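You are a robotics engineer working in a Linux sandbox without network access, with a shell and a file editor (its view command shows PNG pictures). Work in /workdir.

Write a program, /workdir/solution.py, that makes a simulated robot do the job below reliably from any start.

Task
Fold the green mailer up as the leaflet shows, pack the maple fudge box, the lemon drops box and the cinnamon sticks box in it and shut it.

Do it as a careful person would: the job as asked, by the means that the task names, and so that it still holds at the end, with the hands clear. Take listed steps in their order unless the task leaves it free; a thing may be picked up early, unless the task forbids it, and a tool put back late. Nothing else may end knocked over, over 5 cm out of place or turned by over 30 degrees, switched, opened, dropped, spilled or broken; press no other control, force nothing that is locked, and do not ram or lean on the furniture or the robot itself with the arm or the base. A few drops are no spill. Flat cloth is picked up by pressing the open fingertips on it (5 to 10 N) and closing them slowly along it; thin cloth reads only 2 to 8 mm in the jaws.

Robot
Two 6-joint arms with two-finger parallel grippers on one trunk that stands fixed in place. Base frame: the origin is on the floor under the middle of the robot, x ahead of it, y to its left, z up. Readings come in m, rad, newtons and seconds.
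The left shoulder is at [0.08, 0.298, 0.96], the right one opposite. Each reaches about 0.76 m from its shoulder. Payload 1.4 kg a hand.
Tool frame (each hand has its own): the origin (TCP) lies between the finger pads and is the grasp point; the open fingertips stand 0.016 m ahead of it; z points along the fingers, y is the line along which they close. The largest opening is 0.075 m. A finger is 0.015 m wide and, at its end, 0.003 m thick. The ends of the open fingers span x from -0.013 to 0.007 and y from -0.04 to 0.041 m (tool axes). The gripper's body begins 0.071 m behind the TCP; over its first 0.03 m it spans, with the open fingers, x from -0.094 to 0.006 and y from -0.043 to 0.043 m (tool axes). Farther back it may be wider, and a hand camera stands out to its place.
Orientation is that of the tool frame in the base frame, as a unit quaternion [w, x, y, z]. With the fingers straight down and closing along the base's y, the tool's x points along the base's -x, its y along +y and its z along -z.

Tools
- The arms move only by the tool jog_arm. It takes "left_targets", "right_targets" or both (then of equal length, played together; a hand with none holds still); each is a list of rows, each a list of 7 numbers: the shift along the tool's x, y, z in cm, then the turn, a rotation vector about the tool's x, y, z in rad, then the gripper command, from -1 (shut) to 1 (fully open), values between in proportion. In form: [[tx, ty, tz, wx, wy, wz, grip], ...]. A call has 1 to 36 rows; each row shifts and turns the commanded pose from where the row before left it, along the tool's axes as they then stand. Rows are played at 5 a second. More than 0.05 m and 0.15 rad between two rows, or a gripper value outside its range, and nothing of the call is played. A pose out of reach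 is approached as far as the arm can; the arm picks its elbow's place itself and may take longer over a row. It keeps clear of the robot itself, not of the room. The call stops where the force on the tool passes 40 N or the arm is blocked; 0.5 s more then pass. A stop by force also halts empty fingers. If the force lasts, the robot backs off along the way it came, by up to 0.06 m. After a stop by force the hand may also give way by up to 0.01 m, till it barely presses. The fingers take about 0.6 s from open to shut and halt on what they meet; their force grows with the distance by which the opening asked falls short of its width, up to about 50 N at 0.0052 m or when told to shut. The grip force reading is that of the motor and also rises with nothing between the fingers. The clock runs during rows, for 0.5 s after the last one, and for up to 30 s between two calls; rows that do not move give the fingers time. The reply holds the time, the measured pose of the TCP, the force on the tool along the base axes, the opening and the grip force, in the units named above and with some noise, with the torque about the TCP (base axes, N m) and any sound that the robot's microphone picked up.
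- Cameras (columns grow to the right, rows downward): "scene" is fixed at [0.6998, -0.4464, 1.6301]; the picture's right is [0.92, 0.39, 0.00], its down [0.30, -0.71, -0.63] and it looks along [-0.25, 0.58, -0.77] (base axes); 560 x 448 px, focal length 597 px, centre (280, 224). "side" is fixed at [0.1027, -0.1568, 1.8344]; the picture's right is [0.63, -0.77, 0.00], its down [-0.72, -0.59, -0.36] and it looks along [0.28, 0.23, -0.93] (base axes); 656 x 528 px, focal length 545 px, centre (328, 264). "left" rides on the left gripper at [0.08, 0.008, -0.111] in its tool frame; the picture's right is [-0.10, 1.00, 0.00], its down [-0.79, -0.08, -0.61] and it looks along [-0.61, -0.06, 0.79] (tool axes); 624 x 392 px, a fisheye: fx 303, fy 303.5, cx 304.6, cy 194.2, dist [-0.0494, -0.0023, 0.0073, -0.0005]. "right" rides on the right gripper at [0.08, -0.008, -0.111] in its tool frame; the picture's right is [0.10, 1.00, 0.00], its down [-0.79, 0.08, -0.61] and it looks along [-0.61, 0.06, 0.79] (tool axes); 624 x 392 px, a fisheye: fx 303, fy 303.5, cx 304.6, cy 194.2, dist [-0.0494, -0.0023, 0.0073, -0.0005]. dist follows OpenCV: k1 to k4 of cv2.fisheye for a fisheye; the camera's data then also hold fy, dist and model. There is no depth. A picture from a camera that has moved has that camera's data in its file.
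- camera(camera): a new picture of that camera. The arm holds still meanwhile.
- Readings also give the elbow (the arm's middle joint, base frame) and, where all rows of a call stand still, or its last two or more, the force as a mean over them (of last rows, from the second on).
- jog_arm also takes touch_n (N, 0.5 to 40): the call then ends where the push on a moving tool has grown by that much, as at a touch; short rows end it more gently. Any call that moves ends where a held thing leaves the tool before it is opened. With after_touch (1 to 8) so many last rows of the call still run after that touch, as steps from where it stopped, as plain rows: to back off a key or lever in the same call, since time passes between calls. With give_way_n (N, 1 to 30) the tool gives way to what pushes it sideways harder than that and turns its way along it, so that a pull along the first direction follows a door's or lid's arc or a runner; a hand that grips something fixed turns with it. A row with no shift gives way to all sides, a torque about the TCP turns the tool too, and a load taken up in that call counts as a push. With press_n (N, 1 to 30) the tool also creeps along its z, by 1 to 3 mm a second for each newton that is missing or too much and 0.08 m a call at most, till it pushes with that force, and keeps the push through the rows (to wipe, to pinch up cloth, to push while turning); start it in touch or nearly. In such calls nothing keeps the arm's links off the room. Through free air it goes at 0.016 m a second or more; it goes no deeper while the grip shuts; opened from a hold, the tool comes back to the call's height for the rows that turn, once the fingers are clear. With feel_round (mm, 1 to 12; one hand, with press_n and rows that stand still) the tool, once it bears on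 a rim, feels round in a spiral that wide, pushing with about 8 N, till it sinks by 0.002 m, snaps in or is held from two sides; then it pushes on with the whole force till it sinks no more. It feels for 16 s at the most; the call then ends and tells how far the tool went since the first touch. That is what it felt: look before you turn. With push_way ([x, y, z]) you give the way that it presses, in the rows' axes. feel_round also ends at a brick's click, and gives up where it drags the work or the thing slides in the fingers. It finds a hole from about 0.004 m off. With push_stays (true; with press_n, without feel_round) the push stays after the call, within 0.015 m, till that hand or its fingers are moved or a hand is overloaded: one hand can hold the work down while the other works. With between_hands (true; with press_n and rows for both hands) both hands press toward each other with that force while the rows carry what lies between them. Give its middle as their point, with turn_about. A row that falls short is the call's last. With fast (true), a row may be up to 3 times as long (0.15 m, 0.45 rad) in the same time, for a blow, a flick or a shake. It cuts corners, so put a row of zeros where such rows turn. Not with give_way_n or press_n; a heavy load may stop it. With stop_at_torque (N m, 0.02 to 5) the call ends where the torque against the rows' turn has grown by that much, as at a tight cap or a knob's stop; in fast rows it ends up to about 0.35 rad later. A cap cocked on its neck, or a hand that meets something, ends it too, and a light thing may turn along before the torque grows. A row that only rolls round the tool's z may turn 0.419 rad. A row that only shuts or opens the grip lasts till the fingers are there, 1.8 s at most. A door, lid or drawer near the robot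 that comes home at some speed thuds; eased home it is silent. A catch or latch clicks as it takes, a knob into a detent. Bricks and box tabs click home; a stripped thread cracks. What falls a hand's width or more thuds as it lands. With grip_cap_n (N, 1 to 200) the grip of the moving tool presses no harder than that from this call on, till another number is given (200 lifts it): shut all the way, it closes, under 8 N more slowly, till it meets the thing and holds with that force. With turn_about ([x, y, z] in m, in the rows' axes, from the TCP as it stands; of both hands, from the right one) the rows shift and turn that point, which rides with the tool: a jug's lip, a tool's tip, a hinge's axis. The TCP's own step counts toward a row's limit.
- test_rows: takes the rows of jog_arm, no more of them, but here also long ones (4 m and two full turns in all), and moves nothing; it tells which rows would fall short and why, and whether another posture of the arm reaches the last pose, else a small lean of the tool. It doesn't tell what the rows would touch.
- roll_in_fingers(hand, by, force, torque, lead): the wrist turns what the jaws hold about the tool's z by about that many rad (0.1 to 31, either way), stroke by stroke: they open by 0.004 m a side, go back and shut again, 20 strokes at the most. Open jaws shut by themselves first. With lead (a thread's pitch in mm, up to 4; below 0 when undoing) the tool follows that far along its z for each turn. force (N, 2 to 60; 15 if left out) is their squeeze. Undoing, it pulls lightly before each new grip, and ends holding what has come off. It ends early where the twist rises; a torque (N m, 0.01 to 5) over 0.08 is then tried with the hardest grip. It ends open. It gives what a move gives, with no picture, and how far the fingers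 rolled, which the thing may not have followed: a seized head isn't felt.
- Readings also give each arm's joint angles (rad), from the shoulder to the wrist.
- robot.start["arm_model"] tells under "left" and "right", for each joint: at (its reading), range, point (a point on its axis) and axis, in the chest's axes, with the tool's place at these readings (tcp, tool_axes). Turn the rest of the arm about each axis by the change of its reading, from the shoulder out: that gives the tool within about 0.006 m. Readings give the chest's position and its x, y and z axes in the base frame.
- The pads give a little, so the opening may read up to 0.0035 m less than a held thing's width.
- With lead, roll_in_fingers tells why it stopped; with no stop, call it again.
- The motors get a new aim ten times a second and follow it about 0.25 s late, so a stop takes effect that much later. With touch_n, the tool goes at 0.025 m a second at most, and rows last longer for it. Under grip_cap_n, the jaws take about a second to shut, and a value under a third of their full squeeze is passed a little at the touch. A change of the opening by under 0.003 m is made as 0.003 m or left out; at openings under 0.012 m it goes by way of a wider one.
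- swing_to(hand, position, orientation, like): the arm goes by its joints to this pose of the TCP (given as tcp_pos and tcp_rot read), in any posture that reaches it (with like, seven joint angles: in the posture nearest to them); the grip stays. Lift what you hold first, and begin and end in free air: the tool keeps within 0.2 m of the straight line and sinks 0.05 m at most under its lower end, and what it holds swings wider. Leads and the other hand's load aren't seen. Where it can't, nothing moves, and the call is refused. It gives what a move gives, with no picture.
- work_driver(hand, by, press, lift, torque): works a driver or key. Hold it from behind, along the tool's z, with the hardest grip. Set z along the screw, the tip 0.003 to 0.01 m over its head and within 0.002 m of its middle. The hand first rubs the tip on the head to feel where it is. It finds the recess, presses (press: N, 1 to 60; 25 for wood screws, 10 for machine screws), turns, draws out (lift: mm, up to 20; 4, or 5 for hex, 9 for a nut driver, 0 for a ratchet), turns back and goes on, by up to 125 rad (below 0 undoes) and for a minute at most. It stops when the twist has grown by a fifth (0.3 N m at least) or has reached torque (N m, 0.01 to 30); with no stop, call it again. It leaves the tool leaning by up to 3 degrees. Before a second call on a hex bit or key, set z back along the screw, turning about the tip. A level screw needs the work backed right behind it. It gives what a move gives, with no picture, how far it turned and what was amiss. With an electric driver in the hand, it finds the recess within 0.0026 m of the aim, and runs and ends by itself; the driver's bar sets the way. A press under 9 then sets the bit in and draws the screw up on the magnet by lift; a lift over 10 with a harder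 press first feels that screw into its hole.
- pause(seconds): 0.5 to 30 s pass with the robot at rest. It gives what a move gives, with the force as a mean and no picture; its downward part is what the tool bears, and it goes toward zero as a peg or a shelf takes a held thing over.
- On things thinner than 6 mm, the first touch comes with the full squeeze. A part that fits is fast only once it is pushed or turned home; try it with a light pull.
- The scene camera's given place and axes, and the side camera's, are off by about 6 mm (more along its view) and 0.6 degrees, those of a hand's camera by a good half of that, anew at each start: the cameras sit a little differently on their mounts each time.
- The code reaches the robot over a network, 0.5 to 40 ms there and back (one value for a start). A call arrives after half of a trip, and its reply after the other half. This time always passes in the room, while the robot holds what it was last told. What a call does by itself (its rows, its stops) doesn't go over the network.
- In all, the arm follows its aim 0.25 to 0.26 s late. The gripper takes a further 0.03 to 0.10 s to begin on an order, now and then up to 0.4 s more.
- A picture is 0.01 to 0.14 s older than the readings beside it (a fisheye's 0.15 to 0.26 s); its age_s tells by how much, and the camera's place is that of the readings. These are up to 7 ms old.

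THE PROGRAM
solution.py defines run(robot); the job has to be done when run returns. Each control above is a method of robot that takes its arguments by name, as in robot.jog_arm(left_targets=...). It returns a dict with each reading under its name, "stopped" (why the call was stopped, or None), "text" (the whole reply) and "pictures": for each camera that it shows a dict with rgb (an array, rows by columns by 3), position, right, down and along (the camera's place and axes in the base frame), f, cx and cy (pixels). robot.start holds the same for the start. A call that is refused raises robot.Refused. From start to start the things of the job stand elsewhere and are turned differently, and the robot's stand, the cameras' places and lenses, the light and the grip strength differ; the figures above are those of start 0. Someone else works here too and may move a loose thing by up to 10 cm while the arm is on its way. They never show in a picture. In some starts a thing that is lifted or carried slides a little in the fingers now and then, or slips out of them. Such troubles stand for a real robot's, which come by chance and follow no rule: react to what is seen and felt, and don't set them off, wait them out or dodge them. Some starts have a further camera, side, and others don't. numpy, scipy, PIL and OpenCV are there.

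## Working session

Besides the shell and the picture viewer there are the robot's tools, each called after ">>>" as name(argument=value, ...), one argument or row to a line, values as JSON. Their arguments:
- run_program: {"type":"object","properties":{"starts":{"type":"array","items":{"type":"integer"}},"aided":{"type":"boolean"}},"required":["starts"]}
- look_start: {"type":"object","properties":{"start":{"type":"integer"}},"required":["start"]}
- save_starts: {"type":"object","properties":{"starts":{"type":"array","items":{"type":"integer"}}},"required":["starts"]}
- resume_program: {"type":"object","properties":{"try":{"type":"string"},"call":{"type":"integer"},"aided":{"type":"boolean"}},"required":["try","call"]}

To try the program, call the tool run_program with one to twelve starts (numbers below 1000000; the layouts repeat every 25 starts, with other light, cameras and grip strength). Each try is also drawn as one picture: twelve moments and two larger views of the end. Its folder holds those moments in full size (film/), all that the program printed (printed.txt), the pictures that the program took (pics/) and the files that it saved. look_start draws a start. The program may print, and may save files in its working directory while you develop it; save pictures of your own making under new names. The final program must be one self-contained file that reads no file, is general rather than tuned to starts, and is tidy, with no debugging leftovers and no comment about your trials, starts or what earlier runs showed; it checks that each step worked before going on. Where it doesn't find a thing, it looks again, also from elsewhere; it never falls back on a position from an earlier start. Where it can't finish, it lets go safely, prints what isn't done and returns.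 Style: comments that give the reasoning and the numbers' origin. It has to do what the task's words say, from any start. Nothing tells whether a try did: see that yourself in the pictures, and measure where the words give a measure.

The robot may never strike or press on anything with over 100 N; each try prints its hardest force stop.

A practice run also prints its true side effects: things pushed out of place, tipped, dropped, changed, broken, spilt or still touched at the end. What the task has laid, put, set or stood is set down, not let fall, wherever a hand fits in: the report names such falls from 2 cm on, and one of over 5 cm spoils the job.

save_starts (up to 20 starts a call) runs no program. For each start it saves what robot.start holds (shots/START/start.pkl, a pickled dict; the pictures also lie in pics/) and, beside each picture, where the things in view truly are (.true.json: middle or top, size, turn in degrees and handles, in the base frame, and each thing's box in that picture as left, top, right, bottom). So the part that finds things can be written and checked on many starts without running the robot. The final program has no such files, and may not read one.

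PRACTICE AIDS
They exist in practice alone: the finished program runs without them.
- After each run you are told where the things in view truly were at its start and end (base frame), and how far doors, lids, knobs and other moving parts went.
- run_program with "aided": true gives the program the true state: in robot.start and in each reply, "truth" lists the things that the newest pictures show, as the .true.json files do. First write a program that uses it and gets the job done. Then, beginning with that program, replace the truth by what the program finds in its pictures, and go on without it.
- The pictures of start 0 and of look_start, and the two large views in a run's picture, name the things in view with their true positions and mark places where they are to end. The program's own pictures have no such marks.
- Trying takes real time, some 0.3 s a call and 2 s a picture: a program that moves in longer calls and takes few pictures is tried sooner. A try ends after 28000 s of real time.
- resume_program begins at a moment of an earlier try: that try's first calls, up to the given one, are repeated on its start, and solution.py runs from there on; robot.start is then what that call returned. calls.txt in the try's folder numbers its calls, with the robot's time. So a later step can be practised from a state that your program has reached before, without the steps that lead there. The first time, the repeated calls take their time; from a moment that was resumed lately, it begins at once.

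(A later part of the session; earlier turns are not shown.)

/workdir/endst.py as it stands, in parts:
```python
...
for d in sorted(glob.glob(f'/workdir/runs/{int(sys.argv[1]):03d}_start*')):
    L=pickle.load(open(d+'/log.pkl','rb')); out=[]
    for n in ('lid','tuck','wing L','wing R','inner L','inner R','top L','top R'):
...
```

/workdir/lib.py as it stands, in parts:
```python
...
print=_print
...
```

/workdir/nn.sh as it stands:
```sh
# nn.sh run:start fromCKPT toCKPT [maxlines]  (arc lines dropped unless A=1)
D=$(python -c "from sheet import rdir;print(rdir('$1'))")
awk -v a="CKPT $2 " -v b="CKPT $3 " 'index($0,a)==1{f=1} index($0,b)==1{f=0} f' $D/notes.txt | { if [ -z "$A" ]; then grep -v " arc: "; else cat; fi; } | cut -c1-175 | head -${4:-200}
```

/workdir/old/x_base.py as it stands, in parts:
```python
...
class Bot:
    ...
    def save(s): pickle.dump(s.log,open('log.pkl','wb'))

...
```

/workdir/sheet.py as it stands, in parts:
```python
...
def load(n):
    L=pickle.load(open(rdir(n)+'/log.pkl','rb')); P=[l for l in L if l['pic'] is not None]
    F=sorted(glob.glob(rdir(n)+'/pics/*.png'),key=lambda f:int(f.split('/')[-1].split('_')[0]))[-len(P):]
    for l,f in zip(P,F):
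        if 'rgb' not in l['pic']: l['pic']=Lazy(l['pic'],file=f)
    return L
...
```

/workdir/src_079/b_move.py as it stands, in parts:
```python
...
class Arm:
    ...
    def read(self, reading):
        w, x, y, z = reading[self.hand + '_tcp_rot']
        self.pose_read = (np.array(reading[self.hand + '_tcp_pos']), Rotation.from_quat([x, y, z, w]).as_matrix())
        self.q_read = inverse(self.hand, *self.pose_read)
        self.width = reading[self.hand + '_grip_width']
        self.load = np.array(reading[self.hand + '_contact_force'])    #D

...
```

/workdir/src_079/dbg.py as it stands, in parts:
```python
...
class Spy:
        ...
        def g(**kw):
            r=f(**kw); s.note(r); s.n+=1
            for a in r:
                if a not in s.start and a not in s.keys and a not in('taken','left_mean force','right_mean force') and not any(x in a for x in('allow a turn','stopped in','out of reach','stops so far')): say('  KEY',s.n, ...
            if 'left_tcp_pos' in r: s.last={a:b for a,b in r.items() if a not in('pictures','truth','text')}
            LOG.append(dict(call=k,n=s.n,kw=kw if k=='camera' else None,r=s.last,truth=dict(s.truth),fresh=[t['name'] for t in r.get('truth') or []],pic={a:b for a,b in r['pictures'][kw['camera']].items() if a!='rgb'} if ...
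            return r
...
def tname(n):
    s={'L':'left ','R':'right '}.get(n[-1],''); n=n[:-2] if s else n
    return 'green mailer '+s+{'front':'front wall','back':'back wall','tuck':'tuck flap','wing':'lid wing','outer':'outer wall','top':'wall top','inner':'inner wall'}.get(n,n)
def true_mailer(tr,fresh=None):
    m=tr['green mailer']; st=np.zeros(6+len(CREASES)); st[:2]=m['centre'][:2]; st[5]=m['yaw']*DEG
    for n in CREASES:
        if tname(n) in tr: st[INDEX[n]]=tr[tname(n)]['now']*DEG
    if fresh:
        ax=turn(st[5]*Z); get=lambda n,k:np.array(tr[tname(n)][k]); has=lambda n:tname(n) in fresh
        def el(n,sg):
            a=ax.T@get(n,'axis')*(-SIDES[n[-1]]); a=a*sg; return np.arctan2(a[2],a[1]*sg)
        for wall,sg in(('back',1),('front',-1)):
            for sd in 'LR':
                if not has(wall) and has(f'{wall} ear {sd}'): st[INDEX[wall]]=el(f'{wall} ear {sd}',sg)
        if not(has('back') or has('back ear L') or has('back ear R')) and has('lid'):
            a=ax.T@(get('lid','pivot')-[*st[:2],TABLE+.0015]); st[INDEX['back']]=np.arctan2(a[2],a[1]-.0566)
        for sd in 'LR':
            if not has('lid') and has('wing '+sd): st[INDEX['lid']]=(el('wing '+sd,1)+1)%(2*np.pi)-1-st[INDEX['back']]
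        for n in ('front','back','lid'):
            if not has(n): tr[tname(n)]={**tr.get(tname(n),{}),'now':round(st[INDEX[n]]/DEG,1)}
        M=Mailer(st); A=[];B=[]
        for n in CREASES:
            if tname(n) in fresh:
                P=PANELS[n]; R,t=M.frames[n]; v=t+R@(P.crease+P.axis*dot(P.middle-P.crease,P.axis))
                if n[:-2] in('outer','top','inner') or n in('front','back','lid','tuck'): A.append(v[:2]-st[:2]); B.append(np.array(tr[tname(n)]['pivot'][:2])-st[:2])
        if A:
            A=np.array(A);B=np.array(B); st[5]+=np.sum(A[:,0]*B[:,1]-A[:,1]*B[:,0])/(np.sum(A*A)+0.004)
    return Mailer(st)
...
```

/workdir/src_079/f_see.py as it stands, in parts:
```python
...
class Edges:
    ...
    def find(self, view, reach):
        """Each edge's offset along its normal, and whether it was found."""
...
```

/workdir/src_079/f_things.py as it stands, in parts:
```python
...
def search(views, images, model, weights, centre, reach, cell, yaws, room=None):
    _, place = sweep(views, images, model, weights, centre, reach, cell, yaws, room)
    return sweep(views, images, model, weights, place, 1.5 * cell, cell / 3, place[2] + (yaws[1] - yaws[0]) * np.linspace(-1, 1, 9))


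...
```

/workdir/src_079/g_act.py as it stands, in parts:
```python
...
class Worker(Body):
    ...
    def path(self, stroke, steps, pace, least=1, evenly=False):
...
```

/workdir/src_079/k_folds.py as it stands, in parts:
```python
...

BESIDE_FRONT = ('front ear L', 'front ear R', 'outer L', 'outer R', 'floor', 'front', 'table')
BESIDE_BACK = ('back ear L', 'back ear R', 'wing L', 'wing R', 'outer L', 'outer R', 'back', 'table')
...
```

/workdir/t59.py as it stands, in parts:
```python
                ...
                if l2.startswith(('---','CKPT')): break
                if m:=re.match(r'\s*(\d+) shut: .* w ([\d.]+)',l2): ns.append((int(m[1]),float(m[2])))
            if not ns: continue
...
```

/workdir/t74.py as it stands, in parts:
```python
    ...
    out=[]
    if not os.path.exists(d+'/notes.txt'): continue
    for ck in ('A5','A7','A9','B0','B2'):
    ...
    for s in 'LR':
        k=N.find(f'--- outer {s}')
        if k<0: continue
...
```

```bash
cd /workdir && cat > t80.py <<'E'
from lib import *
import sys
run=sys.argv[1]; a,b=map(int,sys.argv[2:4])
L=load(run); prev=None
for l in L:
    if a<=l['n']<=b:
        out=[]
        for n in ('front','back','front ear L','back ear L','outer L','top L','inner L','front ear R','back ear R','lid'):
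            t=l['truth'].get(tname(n))
            if t and tname(n) in l['fresh']: out.append(f"{n.replace('front ear ','fe').replace('back ear ','be').replace(' ','')}={t['now']:.0f}")
        s=' '.join(out)
        if s!=prev: print(l['n'],l['call'],s)
        prev=s
E
python t80.py 79:102 500 712 | head -120; cat pp.py
```

```text
500 jog_arm front=81 feL=86 beL=84 outerL=1 topL=-0 innerL=20 feR=-34 beR=-41
506 jog_arm front=81 back=75 feR=-34 beR=-41 lid=-32
507 jog_arm back=75 beL=84 feR=-34 beR=-41 lid=-32
514 jog_arm back=78 beL=84 feR=-34 beR=-41 lid=-32
515 jog_arm back=84 beL=84 feR=-34 beR=-41 lid=-32
516 jog_arm back=89 beL=84 feR=-34 beR=-41 lid=-33
517 jog_arm beL=84 outerL=1 feR=-34 beR=-41 lid=-31
518 jog_arm beL=84 outerL=1 feR=-34 beR=-41 lid=-24
519 jog_arm beL=84 outerL=1 feR=-34 beR=-41 lid=-21
521 jog_arm beL=84 outerL=1 feR=-34 beR=-41 lid=-19
522 jog_arm back=92 beL=84 feR=-34 beR=-41 lid=-30
527 jog_arm front=81 back=92 feL=86 beL=84 outerL=1 feR=-34 beR=-41
530 jog_arm front=81 feL=86 beL=84 outerL=1 topL=-0 feR=-34 beR=-41
531 jog_arm front=81 back=92 feL=86 beL=84 outerL=1 topL=-0 feR=-34 beR=-41
532 jog_arm front=83 back=92 feL=86 beL=84 outerL=1 topL=-0 feR=-34 beR=-41
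533 jog_arm front=92 back=92 feL=86 beL=84 outerL=1 topL=-0 feR=-34 beR=-41
536 jog_arm front=92 back=92 feL=86 beL=84 outerL=1 feR=-34 beR=-41
542 jog_arm front=92 back=92 feL=86 beL=84 outerL=1 topL=-0 innerL=20 feR=-34 lid=-30
550 jog_arm front=92 back=91 feL=86 beL=84 outerL=0 topL=-0 innerL=20 feR=-34 lid=-31
552 jog_arm front=91 back=90 feL=86 beL=84 outerL=0 topL=-0 innerL=20 feR=-34 lid=-31
554 jog_arm front=91 back=89 feL=86 beL=84 outerL=0 topL=-0 innerL=20 feR=-34 lid=-31
560 jog_arm front=91 back=89 feL=86 beL=84 outerL=0 topL=-0 innerL=20 lid=-31
561 jog_arm front=91 back=89 feR=-34 beR=-41 lid=-31
567 jog_arm front=91 back=89 feL=86 feR=-34 beR=-41 lid=-31
569 jog_arm feL=86 outerL=0 topL=-0 innerL=20 feR=-34 beR=-41
575 jog_arm feL=86 beL=84 outerL=0 topL=-0 innerL=20 feR=-34 beR=-41
577 jog_arm feL=86 beL=84 outerL=0 topL=2 innerL=28 feR=-34 beR=-41
578 jog_arm feL=86 beL=84 outerL=2 topL=4 innerL=34 feR=-34 beR=-41
579 jog_arm feL=86 beL=84 outerL=2 topL=5 innerL=37 feR=-34 beR=-41
581 jog_arm feL=86 beL=84 outerL=6 topL=6 innerL=37 feR=-34 beR=-41
582 jog_arm feL=86 beL=84 outerL=7 topL=6 innerL=37 feR=-34 beR=-41
583 jog_arm feL=86 beL=84 outerL=9 topL=7 innerL=41 feR=-34 beR=-41
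584 jog_arm feL=86 beL=84 outerL=12 topL=10 innerL=46 feR=-34 beR=-41
585 jog_arm feL=86 beL=84 outerL=14 topL=12 innerL=50 feR=-34 beR=-41
586 jog_arm feL=86 beL=84 outerL=19 topL=13 innerL=57 feR=-34 beR=-41
587 jog_arm feL=86 beL=84 outerL=29 topL=13 innerL=58 feR=-34 beR=-41
588 jog_arm feL=86 beL=84 outerL=38 topL=13 innerL=58 feR=-34 beR=-41
589 jog_arm feL=86 beL=85 outerL=46 topL=12 innerL=58 feR=-34 beR=-41
590 jog_arm feL=87 beL=85 outerL=54 topL=12 innerL=59 feR=-34 beR=-41
591 jog_arm feL=87 beL=86 outerL=59 topL=12 innerL=60 feR=-34 beR=-41
592 jog_arm feL=88 beL=87 outerL=66 topL=11 innerL=61 feR=-34 beR=-41
593 jog_arm feL=88 beL=88 outerL=74 topL=10 innerL=58 feR=-34 beR=-41
594 pause feL=88 beL=88 outerL=75 topL=10 innerL=58 feR=-34 beR=-41
595 jog_arm feL=88 beL=87 outerL=70 topL=10 innerL=58 feR=-34 beR=-41
596 jog_arm feL=88 beL=86 outerL=63 topL=9 innerL=57 feR=-34 beR=-41
597 jog_arm feL=87 beL=86 outerL=61 topL=7 innerL=50 feR=-34 beR=-41
598 jog_arm feL=87 beL=86 outerL=60 topL=5 innerL=44 feR=-34 beR=-41
599 jog_arm feL=87 beL=85 outerL=56 topL=4 innerL=39 feR=-34 beR=-41
600 jog_arm feL=87 beL=85 outerL=51 topL=3 innerL=37 feR=-34 beR=-41
601 jog_arm feL=86 beL=84 outerL=44 topL=2 innerL=35 feR=-34 beR=-41
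602 jog_arm feL=86 beL=84 outerL=42 topL=2 innerL=34 feR=-34 beR=-41
603 jog_arm feL=86 beL=84 outerL=42 topL=2 innerL=35 feR=-34 beR=-41
605 pause feL=86 beL=84 outerL=42 topL=2 innerL=34 feR=-34 beR=-41
606 jog_arm feL=87 beL=85 outerL=55 topL=3 innerL=35 feR=-34 beR=-41
607 jog_arm feL=87 beL=86 outerL=62 topL=3 innerL=35 feR=-34 beR=-41
608 jog_arm feL=88 beL=88 outerL=75 topL=3 innerL=35 feR=-34 beR=-41
609 jog_arm feL=89 beL=88 outerL=80 topL=4 innerL=39 feR=-34 beR=-41
610 jog_arm feL=90 beL=89 outerL=89 topL=4 innerL=40 feR=-34 beR=-41
611 jog_arm feL=90 beL=90 outerL=90 topL=7 innerL=45 feR=-34 beR=-41
612 jog_arm feL=90 beL=90 outerL=90 topL=13 innerL=60 feR=-34 beR=-41
613 jog_arm feL=90 beL=90 outerL=90 topL=20 innerL=77 feR=-34 beR=-41
614 jog_arm front=90 feL=90 beL=90 outerL=90 topL=17 innerL=84 feR=-34
615 jog_arm front=89 feL=90 beL=90 outerL=90 topL=17 innerL=98 feR=-34 beR=-41
616 jog_arm front=89 feL=90 beL=90 outerL=90 topL=16 innerL=104 feR=-34 beR=-41
617 jog_arm front=89 back=86 feL=89 beL=89 outerL=87 topL=15 innerL=120 feR=-34
618 jog_arm front=90 back=86 feL=89 beL=89 outerL=88 topL=14 innerL=128 feR=-34
619 jog_arm front=90 back=86 feL=90 beL=90 outerL=90 topL=17 innerL=138 feR=-34
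620 jog_arm front=90 back=86 feL=90 beL=90 outerL=90 topL=38 innerL=130 feR=-34
621 pause front=90 feL=90 beL=90 outerL=90 topL=48 innerL=126 feR=-34 beR=-41
622 jog_arm front=90 feL=90 beL=90 outerL=90 topL=57 innerL=122 feR=-34 beR=-41
623 jog_arm front=90 feL=90 beL=90 outerL=90 topL=53 innerL=123 feR=-34 beR=-41
624 jog_arm front=90 feL=90 beL=90 outerL=90 topL=57 innerL=122 feR=-34 beR=-41
625 jog_arm front=90 feL=90 beL=90 outerL=90 topL=60 innerL=120 feR=-34 beR=-41
626 jog_arm front=90 feL=90 beL=90 outerL=90 topL=60 innerL=119 feR=-34 beR=-41
628 jog_arm front=90 feL=90 beL=90 outerL=90 topL=61 innerL=119 feR=-34 beR=-41
634 jog_arm front=90 back=87 feL=90 beL=90 outerL=90 topL=50 innerL=122 feR=-34
635 jog_arm front=90 feL=90 beL=90 outerL=90 topL=58 innerL=121 feR=-34 beR=-41
636 jog_arm front=90 feL=90 beL=90 outerL=90 topL=59 innerL=121 feR=-34 beR=-41
637 jog_arm front=90 back=87 feL=90 beL=90 outerL=90 topL=52 innerL=120 feR=-34
638 jog_arm front=90 feL=90 beL=90 outerL=90 topL=59 innerL=121 feR=-34 beR=-41
639 jog_arm front=90 feL=90 beL=90 outerL=90 topL=60 innerL=120 feR=-34 beR=-41
641 jog_arm front=90 feL=90 beL=90 outerL=90 topL=60 innerL=119 feR=-34 beR=-41
643 jog_arm front=90 back=87 feL=90 beL=90 outerL=90 topL=61 innerL=119 feR=-34
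648 jog_arm front=90 back=87 feL=90 beL=90 outerL=90 topL=52 innerL=121 feR=-34
649 jog_arm front=90 feL=90 beL=90 outerL=90 topL=58 innerL=122 feR=-34 beR=-41
650 jog_arm front=90 feL=90 beL=90 outerL=90 topL=58 innerL=121 feR=-34 beR=-41
651 jog_arm front=90 back=87 feL=90 beL=90 outerL=90 topL=53 innerL=120 feR=-34
652 jog_arm front=90 back=87 feL=90 beL=90 outerL=90 topL=59 innerL=121 feR=-34
653 jog_arm front=90 feL=90 beL=90 outerL=90 topL=59 innerL=120 feR=-34 beR=-41
654 jog_arm front=90 feL=90 beL=90 outerL=90 topL=60 innerL=120 feR=-34 beR=-41
656 jog_arm front=90 feL=90 beL=90 outerL=90 topL=61 innerL=119 feR=-34 beR=-41
657 jog_arm front=90 back=87 feL=90 beL=90 outerL=90 topL=61 innerL=118 feR=-34
662 jog_arm front=90 back=87 feL=90 beL=90 outerL=90 topL=52 innerL=121 feR=-34
663 jog_arm front=90 feL=90 beL=90 outerL=90 topL=58 innerL=122 feR=-34 beR=-41
664 jog_arm front=90 back=87 feL=90 beL=90 outerL=90 topL=58 innerL=121 feR=-34
665 jog_arm front=90 back=87 feL=90 beL=90 outerL=90 topL=53 innerL=120 feR=-34
666 jog_arm front=90 back=87 feL=90 beL=90 outerL=90 topL=59 innerL=120 feR=-34
667 jog_arm front=90 feL=90 beL=90 outerL=90 topL=60 innerL=120 feR=-34 beR=-41
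668 jog_arm front=90 feL=90 beL=90 outerL=90 topL=60 innerL=119 feR=-34 beR=-41
670 jog_arm front=90 back=87 feL=90 beL=90 outerL=90 topL=60 innerL=119 feR=-34
671 jog_arm front=90 back=87 feL=90 beL=90 outerL=90 topL=61 innerL=119 feR=-34
676 jog_arm front=90 back=87 feL=90 beL=90 outerL=90 topL=52 innerL=122 feR=-34
677 jog_arm front=90 feL=90 beL=90 outerL=90 topL=58 innerL=121 feR=-34 beR=-41
678 jog_arm front=90 back=87 feL=90 beL=90 outerL=90 topL=59 innerL=121 feR=-34
679 jog_arm front=90 back=87 feL=90 beL=90 outerL=90 topL=52 innerL=120 feR=-34
680 jog_arm front=90 back=87 feL=90 beL=90 outerL=90 topL=58 innerL=121 feR=-34
681 jog_arm front=90 feL=90 beL=90 outerL=90 topL=59 innerL=120 feR=-34 beR=-41
682 jog_arm front=90 feL=90 beL=90 outerL=90 topL=60 innerL=120 feR=-34 beR=-41
684 jog_arm front=90 back=87 feL=90 beL=90 outerL=90 topL=60 innerL=119 feR=-34
685 jog_arm front=90 back=87 feL=90 beL=90 outerL=90 topL=61 innerL=119 feR=-34
690 jog_arm front=90 back=87 feL=90 beL=90 outerL=90 topL=51 innerL=122 feR=-34
691 jog_arm front=90 feL=90 beL=90 outerL=90 topL=58 innerL=121 feR=-34 beR=-41
692 jog_arm front=90 back=87 feL=90 beL=90 outerL=90 topL=59 innerL=121 feR=-34
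693 jog_arm front=90 back=87 feL=90 beL=90 outerL=90 topL=52 innerL=120 feR=-34
694 jog_arm front=90 back=87 feL=90 beL=90 outerL=90 topL=59 innerL=120 feR=-34
695 jog_arm front=90 feL=90 beL=90 outerL=90 topL=60 innerL=120 feR=-34 beR=-41
696 jog_arm front=90 feL=90 beL=90 outerL=90 topL=60 innerL=119 feR=-34 beR=-41
698 jog_arm front=90 back=87 feL=90 beL=90 outerL=90 topL=61 innerL=119 feR=-34
705 jog_arm front=90 back=87 feL=90 beL=90 outerL=89 topL=50 innerL=114 feR=-34
706 jog_arm feL=87 beL=85 outerL=54 topL=35 innerL=74 feR=-34 beR=-41
# pp.py RUN:START n n n ... -> v/s.png (pictures taken at the calls nearest to these)
from sheet import *
ims=[]
for a in sys.argv[1:]:
    if ':' in a: L=[l for l in load(a) if l['pic'] is not None]; tag=a; continue
    l=min(L,key=lambda l:abs(l['n']-int(a))); ims.append(cv2.putText(l['pic']['rgb'].copy(),f"{tag} {l['n']} {l['kw']['camera']}",(4,20),0,0.6,(255,255,0),2))
sheet(ims,3 if len(ims)>4 else 2,'v/s.png')
```

```bash
cd /workdir && grep -n "STRIP_WAY" -B4 -A4 src/h_jobs.py | head -40; grep -n "def nudge_jobs" -A26 src/h_jobs.py; cat > t81.py <<'E'
from lib import *
import glob,re,os,sys
for d in sorted(glob.glob('runs/07[789]_start*')):
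    if not os.path.exists(d+'/notes.txt') or not os.path.exists(d+'/log.pkl'): continue
    N=open(d+'/notes.txt').read(); L=pickle.load(open(d+'/log.pkl','rb')); out=[]
    for s in 'LR':
        k=N.find(f'--- outer {s}')
        if k<0: continue
        e=N.find('CKPT',k); part=N[k:e if e>0 else None]
        m=re.search(r'(\d+) shut:',part)
        if not m: continue
        n=int(m.group(1)); g={}
        for l in L:
            if l['n']<=n+3:
                for w in ('front','back','top '+s):
                    if tname(w) in l['fresh']: g[w]=(l['truth'][tname(w)]['now'],n-l['n'])
        out.append(f"{s}: "+' '.join(f'{w} {a:.1f}({b})' for w,(a,b) in sorted(g.items()))+f" latch {len(re.findall('light ',part))}")
    print(d[5:].replace('start',''),' | '.join(out))
E
python t81.py
```

```text
172-# the inner wall that the one finger pushes (mm), the opening and the hand's lean. The top's crease only
173-# gives before the inner wall's if the push comes close to both. A fingertip does not slide that way
174-# under load, so the strip is raised once, let back to where it stays, and taken anew lower down.
175-# At the end the hand leans inward: leaning outward, its pad would bear on the wall's top, with no lever.
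176:STRIP_WAY = ((12, 40, 220, 0, 42), (28, 44, 215, 0, 38), (58, 44, 213, 0, 34), (88, 42, 212, 0, 30),
177-             (66, 32, 212, 0, 34), (44, 22, 210, 0, 42), (44, 22, 188, 0, 42), (62, 34, 188, 0.03, 32), (80, 38, 188, 0.06, 16),
178-             (91, 48, 188, FULL_OPEN, 5), (91, 75, 192, FULL_OPEN, 0), (91, 100, 201, FULL_OPEN, 0), (90, 125, 210, FULL_OPEN, 0),
179-             (89, 140, 215, 0.06, 0), (89, 158, 212, 0.048, -2), (90, 176, 208, 0.036, -3), (90, 180, 205, WALL, -3))
180-
--
186-    now, touch, jobs = m.angle(inner) + m.angle(top), (outer, top, inner, *ears), []
187-    options, low = family(X, range(-30, 31, 10), [0]), np.clip(70 * np.sin(now * DEG) - 2, 5, 7)
188-    for y in (-15, 0, 15):
189-        arc = [pushing(m.bent({**ears, outer: a, top: b / 2, inner: b / 2}), inner, s * r, y, opening, touch, swing=turn(s * Y * lean * DEG))
190:               for a, b, r, opening, lean in STRIP_WAY]
191-        if now < 60:    # the fingertip goes in under the inner wall's edge, clear of the table, on which it would jam
192-            way = [Step(m.at(s * x, y, z), 0, m.bent({inner: b, top: 0}), ('table', inner), None, arc[0].swing)
193-                   for x, z, b in ((256, low, now), (234, low, max(now, 25)), (224, 17, 40), (214, 32, 55))] + arc
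194-            first = [way[0].but(point=way[0].point + 0.04 * Z, mailer=m, touch=()), way[0].but(point=m.at(s * 256, y, -2), force=-3 * Z)]
158:def nudge_jobs(m, wall):
159-    """Brings a wall back against the stop that its ears make, from wherever friction has left it."""
160-    if wall == 'front':
161-        name, spot, axes = wall, (-60, -112), hand_axes([0.05, 0.1, -1], X)
162-        states = [{wall: a} for a in (min(m.angle(wall), 84) - 14, 88, 99)]
163-    else:
164-        name, spot, axes = 'wing L', (-130, 185), hand_axes([0.3, 0.1, -0.95], [0.6, -0.8, 0.1])
165-        states = [{wall: a, 'lid': m.angle('lid') + b} for a, b in ((m.angle(wall) - 8, -5), (88, 4), (91, 22))]
166-    start, *arc = (pushing(m.bent(state), name, *spot, swing=axes) for state in states)
167-    start = start.but(mailer=m, touch=())
168-    return [Job([start.but(back=0.04), start, *arc, start, start.but(back=0.04)], LEANS, SHUT_TIP, 0.008 * Rotation.from_matrix(LEANS).magnitude())]
169-
170-
171-# A strip's way up and over: the outer wall's angle, that of top and inner wall together, the spot on
172-# the inner wall that the one finger pushes (mm), the opening and the hand's lean. The top's crease only
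173-# gives before the inner wall's if the push comes close to both. A fingertip does not slide that way
174-# under load, so the strip is raised once, let back to where it stays, and taken anew lower down.
175-# At the end the hand leans inward: leaning outward, its pad would bear on the wall's top, with no lever.
176-STRIP_WAY = ((12, 40, 220, 0, 42), (28, 44, 215, 0, 38), (58, 44, 213, 0, 34), (88, 42, 212, 0, 30),
177-             (66, 32, 212, 0, 34), (44, 22, 210, 0, 42), (44, 22, 188, 0, 42), (62, 34, 188, 0.03, 32), (80, 38, 188, 0.06, 16),
178-             (91, 48, 188, FULL_OPEN, 5), (91, 75, 192, FULL_OPEN, 0), (91, 100, 201, FULL_OPEN, 0), (90, 125, 210, FULL_OPEN, 0),
179-             (89, 140, 215, 0.06, 0), (89, 158, 212, 0.048, -2), (90, 176, 208, 0.036, -3), (90, 180, 205, WALL, -3))
180-
181-
182-def strip_jobs(m, side):
183-    """One finger raises a side strip and tips its inner wall over; the other then comes down outside the outer wall."""
184-    s, (outer, top, inner) = SIDES[side], (f'{part} {side}' for part in ('outer', 'top', 'inner'))
077_60 L: back 86.6(-3) front 88.9(-3) top L 69.2(-3) latch 0 | R: back 88.3(39) front 90.2(-3) top R 70.2(-3) latch 0
077_62 L: back 88.2(3) front 88.3(-3) top L 76.2(-3) latch 0 | R: back 88.3(39) front 90.5(-3) top R 69.6(-3) latch 0
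077_67 L: back 86.4(-3) front 90.0(-3) top L 68.3(-3) latch 0 | R: back 88.5(39) front 89.9(-3) top R 75.1(-3) latch 0
077_77 L: back 86.8(-3) front 89.0(-3) top L 60.1(-3) latch 0 | R: back 88.4(20) front 90.8(-3) top R 69.5(-3) latch 0
077_79 L: back 87.7(-3) front 87.0(-3) top L 69.8(-3) latch 0 | R: back 88.3(38) front 88.9(-3) top R 60.3(-3) latch 0
077_83 L: back 90.0(-1) front 88.8(-3) top L 58.5(-3) latch 0 | R: back 89.9(40) front 88.7(-3) top R 81.4(-3) latch 0
077_84 L: back 87.0(-3) front 89.7(-3) top L 59.5(-3) latch 0 | R: back 88.4(38) front 89.7(-3) top R 59.1(-3) latch 0
077_86 L: back 87.7(-3) front 87.7(4) top L 72.7(-3) latch 0 | R: back 88.4(20) front 89.0(-3) top R 60.3(-3) latch 0
077_88 L: back 83.7(4) front 86.4(-3) top L 69.5(-3) latch 0 | R: back 88.3(39) front 89.1(-3) top R 70.4(-3) latch 0
077_94 L: back 88.1(-3) front 89.1(-3) top L 59.7(-3) latch 0 | R: back 88.4(20) front 88.8(-3) top R 60.0(-3) latch 0
077_96 L: back 86.1(4) front 91.0(-3) top L 69.2(-3) latch 0 | R: back 88.5(40) front 90.0(-3) top R 59.2(-3) latch 0
077_97 L: back 86.5(2) front 88.7(-3) top L 77.1(-3) latch 0 | R: back 88.3(37) front 89.2(-3) top R 69.8(-3) latch 0
078_100 L: back 89.0(3) front 87.3(-3) top L 70.8(-3) latch 1 | R: back 88.3(40) front 90.8(-3) top R 71.1(-3) latch 2
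078_101 L: back 85.5(-1) front 89.1(-3) top L 59.9(-3) latch 4 | R: back 88.2(39) front 89.8(-3) top R 72.2(-3) latch 2
078_102 
078_103 L: back 85.2(-3) front 89.1(-3) top L 70.4(-3) latch 1 | R: back 88.4(20) front 90.8(-3) top R 59.9(-3) latch 1
078_104 L: back 87.4(-3) front 82.1(-3) top L 61.1(-3) latch 72
078_105 L: back 85.0(-3) front 86.8(-3) top L 72.0(-3) latch 1 | R: back 88.2(37) front 88.6(-3) top R 80.7(-3) latch 1
078_106 L: back 88.6(1) front 91.0(-3) top L 70.1(-3) latch 1 | R: back 88.9(42) front 90.2(-3) top R 81.5(-3) latch 1
078_107 L: back 89.9(-3) front 89.0(-3) top L 75.4(-3) latch 1 | R: back 89.8(-3) front 89.5(-3) top R 70.4(-3) latch 1
078_108 L: back 88.0(-3) front 88.2(-3) top L 73.2(-3) latch 1 | R: back 88.5(4) front 89.3(-3) top R 76.0(-3) latch 1
078_109 
078_110 L: back 88.0(-1) front 90.2(-3) top L 59.9(-3) latch 1 | R: back 88.5(39) front 90.0(-3) top R 68.1(-3) latch 3
078_111 L: back 85.7(-3) front 87.6(-3) top L 72.7(-3) latch 1 | R: back 88.3(38) front 89.0(-3) top R 60.1(-3) latch 2
079_102 L: back 86.4(2) front 89.6(-3) top L 60.0(-3) latch 60
079_104 L: back 86.0(-3) front 89.5(-3) top L 60.1(-3) latch 1 | R: back 88.4(36) front 89.5(-3) top R 60.0(-3) latch 1
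079_109 L: back 86.1(-3) front 90.0(-3) top L 59.4(-3) latch 1 | R: back 88.4(20) front 89.9(-3) top R 59.0(-3) latch 1
079_124 L: back 84.8(-3) front 88.6(-3) top L 71.5(-3) latch 1 | R: back 88.2(39) front 89.4(-3) top R 71.8(-3) latch 1
079_127 L: back 85.4(1) front 90.1(-3) top L 80.6(-3) latch 1 | R: back 88.5(20) front 89.8(-3) top R 81.6(-3) latch 1
079_132 L: back 87.9(-3) front 87.2(-3) top L 75.6(-3) latch 1 | R: back 88.5(39) front 90.2(-3) top R 71.7(-3) latch 1
079_139 L: back 86.5(-3) front 89.8(-3) top L 71.8(-3) latch 1 | R: back 88.5(37) front 89.8(-3) top R 69.8(-3) latch 1
079_140 L: back 85.1(2) front 87.7(-3) top L 71.5(-3) latch 1 | R: back 88.3(37) front 88.9(-3) top R 70.8(-3) latch 1
079_141 L: back 84.9(-3) front 86.6(-3) top L 70.2(-3) latch 1 | R: back 88.4(39) front 89.4(-3) top R 81.0(-3) latch 1
079_143 L: back 85.5(-1) front 91.0(-3) top L 59.9(-3) latch 1 | R: back 88.4(37) front 90.2(-3) top R 60.0(-3) latch 2
079_145 L: back 89.0(-1) front 90.3(-3) top L 59.9(-3) latch 1 | R: back 89.2(37) front 87.9(-3) top R 73.3(-3) latch 1
079_148 L: back 88.4(-1) front 87.8(-3) top L 60.7(-3) latch 1 | R: back 88.3(40) front 89.2(-3) top R 76.6(-3) latch 1
```

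```bash
cd /workdir && for r in 079_start104 079_start109 079_start143 079_start145 079_start148 078_start101 079_start127; do echo == $r; grep -n -A14 -e "--- outer L" runs/$r/notes.txt | grep -E "outer L|shut:|light|down|rock" | cut -c1-200; done; grep -n -A40 -e "--- outer L" runs/078_start101/notes.txt | grep -E "outer L|shut:|light|down|rock" | cut -c1-200 | head -20;  grep -n -A12 -e "--- outer L" runs/078_start104/notes.txt | grep -E "outer L|shut:|light|down|rock" | cut -c1-200 | head -10
```

```text
== 079_start104
225:--- outer L roll_strip left 7
== 079_start109
213:--- outer L roll_strip left 7
== 079_start143
226:--- outer L roll_strip left 7
== 079_start145
224:--- outer L roll_strip left 3
== 079_start148
210:--- outer L roll_strip left 3
== 078_start101
271:--- outer L roll_strip left 7
== 079_start127
260:--- outer L roll_strip left 7
271:--- outer L roll_strip left 7
294-  649 shut: off [3 2 4] w 15.2 F [0 3 2] Ft [-4 -6 -3] topL=75 innerL=95 moved [-6 -4 1]
295-  651 rock: off [-4 1 9] w 13.3 F [-5 -2 7] topL=68 innerL=112 moved [-6 -4 1]
296-  652 shut: off [-1 0 5] w 8.6 F [2 4 -1] topL=60 innerL=120 TILT2 moved [-6 -4 1]
297-  654 light True g 33.6: off [-1 1 5] w 9.0 F [-4 1 0] topL=68 innerL=112 moved [-6 -4 1]
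300-  661 down21 clicks 0 g 36.8: off [0 1 1] w 9.4 F [-3 0 4] topL=77 innerL=103 moved [-6 -4 1]
301-  664 rock: off [-2 -6 0] w 14.0 F [-5 -2 6] topL=76 innerL=105 moved [-6 -4 1]
302-  665 shut: off [-1 -7 -2] w 8.6 F [1 4 -2] topL=64 innerL=116 TILT2 moved [-6 -4 1]
303-  667 light False g 27.5: off [0 -6 -1] w 8.6 F [-2 2 -1] topL=70 innerL=110 TILT2 moved [-6 -4 1]
304-  675 down27 clicks 0 g 30.3: off [-2 -8 -14] w 9.4 F [-5 -5 34] Ft [2 4 -19] topL=74 innerL=106 moved [-6 -4 1]
305-  678 rock: off [-2 -6 2] w 14.4 F [-5 -5 8]  moved [-6 -4 1]
306-  679 shut: off [0 -4 0] w 8.6 F [2 5 -1] topL=62 innerL=118 TILT2 moved [-6 -3 1]
307-  681 light True g 26.8: off [0 -4 0] w 8.6 F [-1 1 0] topL=70 innerL=110 TILT3 moved [-6 -4 1]
308-  689 down27 clicks 0 g 30.3: off [-1 -9 -14] w 9.4 F [-5 -5 33] Ft [3 2 -17] topL=75 innerL=105 moved [-6 -4 1]
309-  692 rock: off [-2 -5 2] w 14.4 F [-6 -4 8]  moved [-6 -3 1]
310-  693 shut: off [0 -3 0] w 8.6 F [3 6 -2] topL=70 innerL=110 outerR=-2 innerR=8 TILT3 moved [-6 -3 1]
311-  695 light False g 19.0: off [-1 -4 0] w 9.0 F [-3 2 0] topL=68 innerL=112 outerR=0 topR=-5 innerR=5 moved [-6 -3 1]
252:--- outer L roll_strip left 3
302:--- outer L roll_strip left 12
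314-  711 shut: off [1 2 2] w 8.4 F [-1 -2 1] Ft [-2 -1 3] topL=60 TILT2 moved [4 3 0]
340:--- outer L roll_strip left 12
352-  832 shut: off [0 2 1] w 8.4 F [0 -1 1] Ft [2 6 5] topL=59 outerR=0 TILT2 moved [3 4 0]
378:--- outer L roll_strip left 11
390-  952 shut: off [0 2 1] w 8.4 F [-2 -7 1] Ft [2 6 4] topL=59 TILT2 moved [4 3 0]
416:--- outer L roll_strip left 10
428-  1072 shut: off [-1 3 1] w 8.4 F [2 1 2] Ft [1 2 4]  TILT2 moved [4 3 0]
454:--- outer L roll_strip left 10
```

```bash
cd /workdir && ls runs/079_start102/ runs/079_start102/film | head -60
```

```text
runs/079_start102/:
calls.txt
ck_A.pkl
ck_A0.pkl
ck_A1.pkl
ck_A2.pkl
ck_A3.pkl
ck_A4.pkl
ck_A5.pkl
ck_A6.pkl
ck_A7.pkl
ck_A8.pkl
ck_A9.pkl
ck_F.pkl
ck_F0.pkl
ck_F1.pkl
ck_F2.pkl
ck_Fr.pkl
ck_calib.pkl
ck_survey.pkl
film
film.png
log.pkl
notes.txt
pics
printed.txt
solution.py

runs/079_start102/film:
00_0s.png
01_102s.png
02_239s.png
03_587s.png
04_789s.png
05_1097s.png
06_1425s.png
07_1581s.png
08_1723s.png
09_1962s.png
10_2109s.png
11_2263s.png
```

```bash
cd /workdir && for r in 79:104 79:109 79:143 79:145 79:148 79:127; do echo == $r; sh nn.sh $r A9 Ar 30 | grep -E "outer L|shut:|light|down|rock|hold" | cut -c1-200; done; echo; sh nn.sh 78:104 A9 Ar 30 | cut -c1-200 | head -14
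```

```text
== 79:104
--- outer L roll_strip left 7
  579 shut: off [4 3 5] w 15.8 F [-2 0 4] Ft [1 5 -3] topL=77 innerL=93 TILT2 moved [0 2 0]
  581 rock: off [-4 3 10] w 12.8 F [-4 -2 6] topL=69 innerL=111 moved [0 2 0]
  582 shut: off [-1 2 6] w 8.6 F [1 6 0] topL=60 innerL=120 moved [0 2 0]
  584 light True g 8.9: off [-1 3 5] w 9.9 F [-4 -1 0] topL=69 innerL=110 moved [0 2 0]
  587 down15 clicks 2 g 9.4: off [-2 1 0] w 10.1 F [-4 -2 15] Ft [5 9 -7] topL=80 innerL=100 moved [0 2 0]
   594 see0 447/518 ['outer L 90'] [-3 2 0]  | outerR=0
== 79:109
--- outer L roll_strip left 7
  547 shut: off [3 3 5] w 14.5 F [-2 3 1] topL=74 innerL=96 outerR=2 TILT2 moved [6 2 -1]
  549 rock: off [-4 2 6] w 13.2 F [-6 -4 8] topL=69 innerL=111 moved [6 2 -1]
  550 shut: off [-1 1 3] w 8.3 F [0 7 0] topL=59 innerL=120 moved [6 2 -1]
  552 light True g 17.4: off [-1 1 3] w 8.9 F [-3 2 0] topL=70 innerL=110 moved [6 2 -1]
  557 down21 clicks 2 g 20.8: off [-2 -1 -7] w 9.6 F [-4 -3 30] Ft [3 0 -19] topL=80 innerL=100 outerR=-0 moved [6 2 -1]
   564 see0 456/524 ['outer L 90'] [-1 7 1]  | back~88 lid~-31
== 79:143
--- outer L roll_strip left 7
  562 shut: off [2 3 5] w 14.4 F [-1 3 1] topL=75 innerL=95 TILT2 moved [2 -1 0]
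  564 rock: off [-6 2 6] w 13.3 F [-4 -2 6] topL=69 innerL=111 moved [2 -1 0]
  565 shut: off [-2 3 4] w 8.6 F [1 6 -1] topL=60 innerL=120 TILT2 moved [2 -1 0]
  567 light True g 19.9: off [-2 2 4] w 9.0 F [-3 4 0] topL=69 innerL=111 moved [2 -1 0]
  572 down21 clicks 2 g 25.5: off [-3 -3 -5] w 9.7 F [-5 -3 35] Ft [6 3 -21] front=90 topL=82 innerL=99 moved [2 -1 0]
   579 see0 389/446 ['outer L 89'] [-1 3 0]  | back~88
== 79:145
--- outer L roll_strip left 3
  558 shut: off [5 3 4] w 16.7 F [-2 -2 5] Ft [1 3 -2] topL=79 innerL=89 moved [3 10 -1]
  560 rock: off [-5 3 7] w 13.9 F [-5 -2 8] topL=69 innerL=111 moved [3 10 -1]
  561 shut: off [-1 3 5] w 8.4 F [2 4 0] topL=60 innerL=120 moved [3 10 -1]
  563 light True g 8.9: off [0 3 4] w 9.3 F [-3 -1 -1] topL=69 innerL=111 moved [3 10 -1]
  565 down12 clicks 2 g 10.9: off [-1 1 -1] w 9.9 F [-5 -2 14] Ft [4 4 -6] topL=80 innerL=101 moved [3 10 -1]
   572 see0 471/539 ['outer L 88'] [-10 5 1]  | 
== 79:148
--- outer L roll_strip left 3
  527 shut: off [2 1 5] w 15.4 F [-1 1 5] topL=78 innerL=91 moved [-2 -3 1]
  529 rock: off [-5 0 4] w 13.3 F [-4 -2 8] front=88 topL=72 innerL=108 moved [-2 -3 1]
  530 shut: off [-2 3 4] w 8.4 F [2 -2 -4] topL=61 innerL=119 moved [-2 -2 1]
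  532 light True g 13.1: off [-1 2 4] w 9.0 F [-3 3 0] back~87 topL=70 innerL=110 moved [-2 -2 1]
  535 down15 clicks 2 g 17.6: off [-2 -1 -3] w 9.9 F [-3 -6 23] Ft [4 0 -12] topL=80 innerL=100 moved [-2 -2 1]
   542 see0 496/566 ['outer L 89'] [2 -2 -1] innerL:99>104 | lid~-32
== 79:127
  614 hold: off [-1 0 -1] w 2.2 F [1 -1 4] outerR=0 topR~-1 innerR~12 moved [4 12 0]
  631 hold: off [4 -5 -4] w 69.6 F [-1 0 26] topR=-4 innerR=4 moved [8 10 -1]
--- outer L roll_strip left 7
  687 shut: off [-1 4 3] w 8.8 F [-1 -5 2] topL=69 innerL=111 moved [8 9 0]
  689 light True g 8.7: off [-1 3 2] w 9.6 F [-1 0 0]  moved [8 9 0]
  690 down9 clicks 2 g 11.0: off [-2 -1 0] w 10.0 F [1 -2 15] Ft [0 0 -3] topL=81 innerL=100 moved [8 9 0]
   697 see0 484/524 ['outer L 90'] [-11 7 1]  | 

CKPT A9 call 540 clock 784.2 wall 1110
--- outer L roll_strip left 3
   look 543 left 1  [-3 1 0] [-4 3 0] feL:83>78 innerR:4>-1
table -0.0003
  595 shut: off [-2 2 1] w 8.8 F [-4 -3 3] Ft [2 4 -1] topL=64 innerL=116 moved [2 3 0]
  597 light True g 23.5: off [-2 0 1] w 9.0 F [-3 -2 3] Ft [2 4 -1] topL=61 innerL=119 moved [2 3 0]
  lag left 87 [-0.02 0.2 0.05 -0.21 -0.04 0.01]
Stopped: stopped in row 1 (left hand): the force on the tool passed its limit a
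  606 down27 clicks 0 g 24.2: off [-2 2 -4] w 9.2 F [-2 -2 3] topL=64 innerL=116 moved [2 4 0]
  609 rock: off [-3 1 -3] w 14.3 F [-4 -4 6] topL=59 innerL=120 moved [2 4 0]
  610 shut: off [-2 0 -5] w 8.6 F [2 6 0] outerR=2 TILT2 moved [2 4 0]
  612 light False g 20.8: off [-2 1 -7] w 8.8 F [-3 1 -1]  moved [2 4 0]
  620 down27 clicks 0 g 22.7: off [-2 -1 -14] w 9.2 F [-6 -5 31] Ft [2 -2 -15] topL=61 innerL=118 outerR=0 moved [2 4 0]
  623 rock: off [-2 1 1] w 13.9 F [-6 -6 7] topL=59 innerL=120 moved [3 5 0]
```

```bash
cd /workdir && python - <<'E'
from PIL import Image
import glob
fs=sorted(glob.glob('runs/079_start102/film/*.png'))
for f in fs: print(f,Image.open(f).size)
ims=[Image.open(f) for f in fs[5:9]]
w,h=ims[0].size
S=Image.new('RGB',(2*w,2*h))
for k,i in enumerate(ims): S.paste(i,((k%2)*w,(k//2)*h))
S.save('v/s.png')
E
```

```text
runs/079_start102/film/00_0s.png (640, 400)
runs/079_start102/film/01_102s.png (640, 400)
runs/079_start102/film/02_239s.png (640, 400)
runs/079_start102/film/03_587s.png (640, 400)
runs/079_start102/film/04_789s.png (640, 400)
runs/079_start102/film/05_1097s.png (640, 400)
runs/079_start102/film/06_1425s.png (640, 400)
runs/079_start102/film/07_1581s.png (640, 400)
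runs/079_start102/film/08_1723s.png (640, 400)
runs/079_start102/film/09_1962s.png (640, 400)
runs/079_start102/film/10_2109s.png (640, 400)
runs/079_start102/film/11_2263s.png (640, 400)
```

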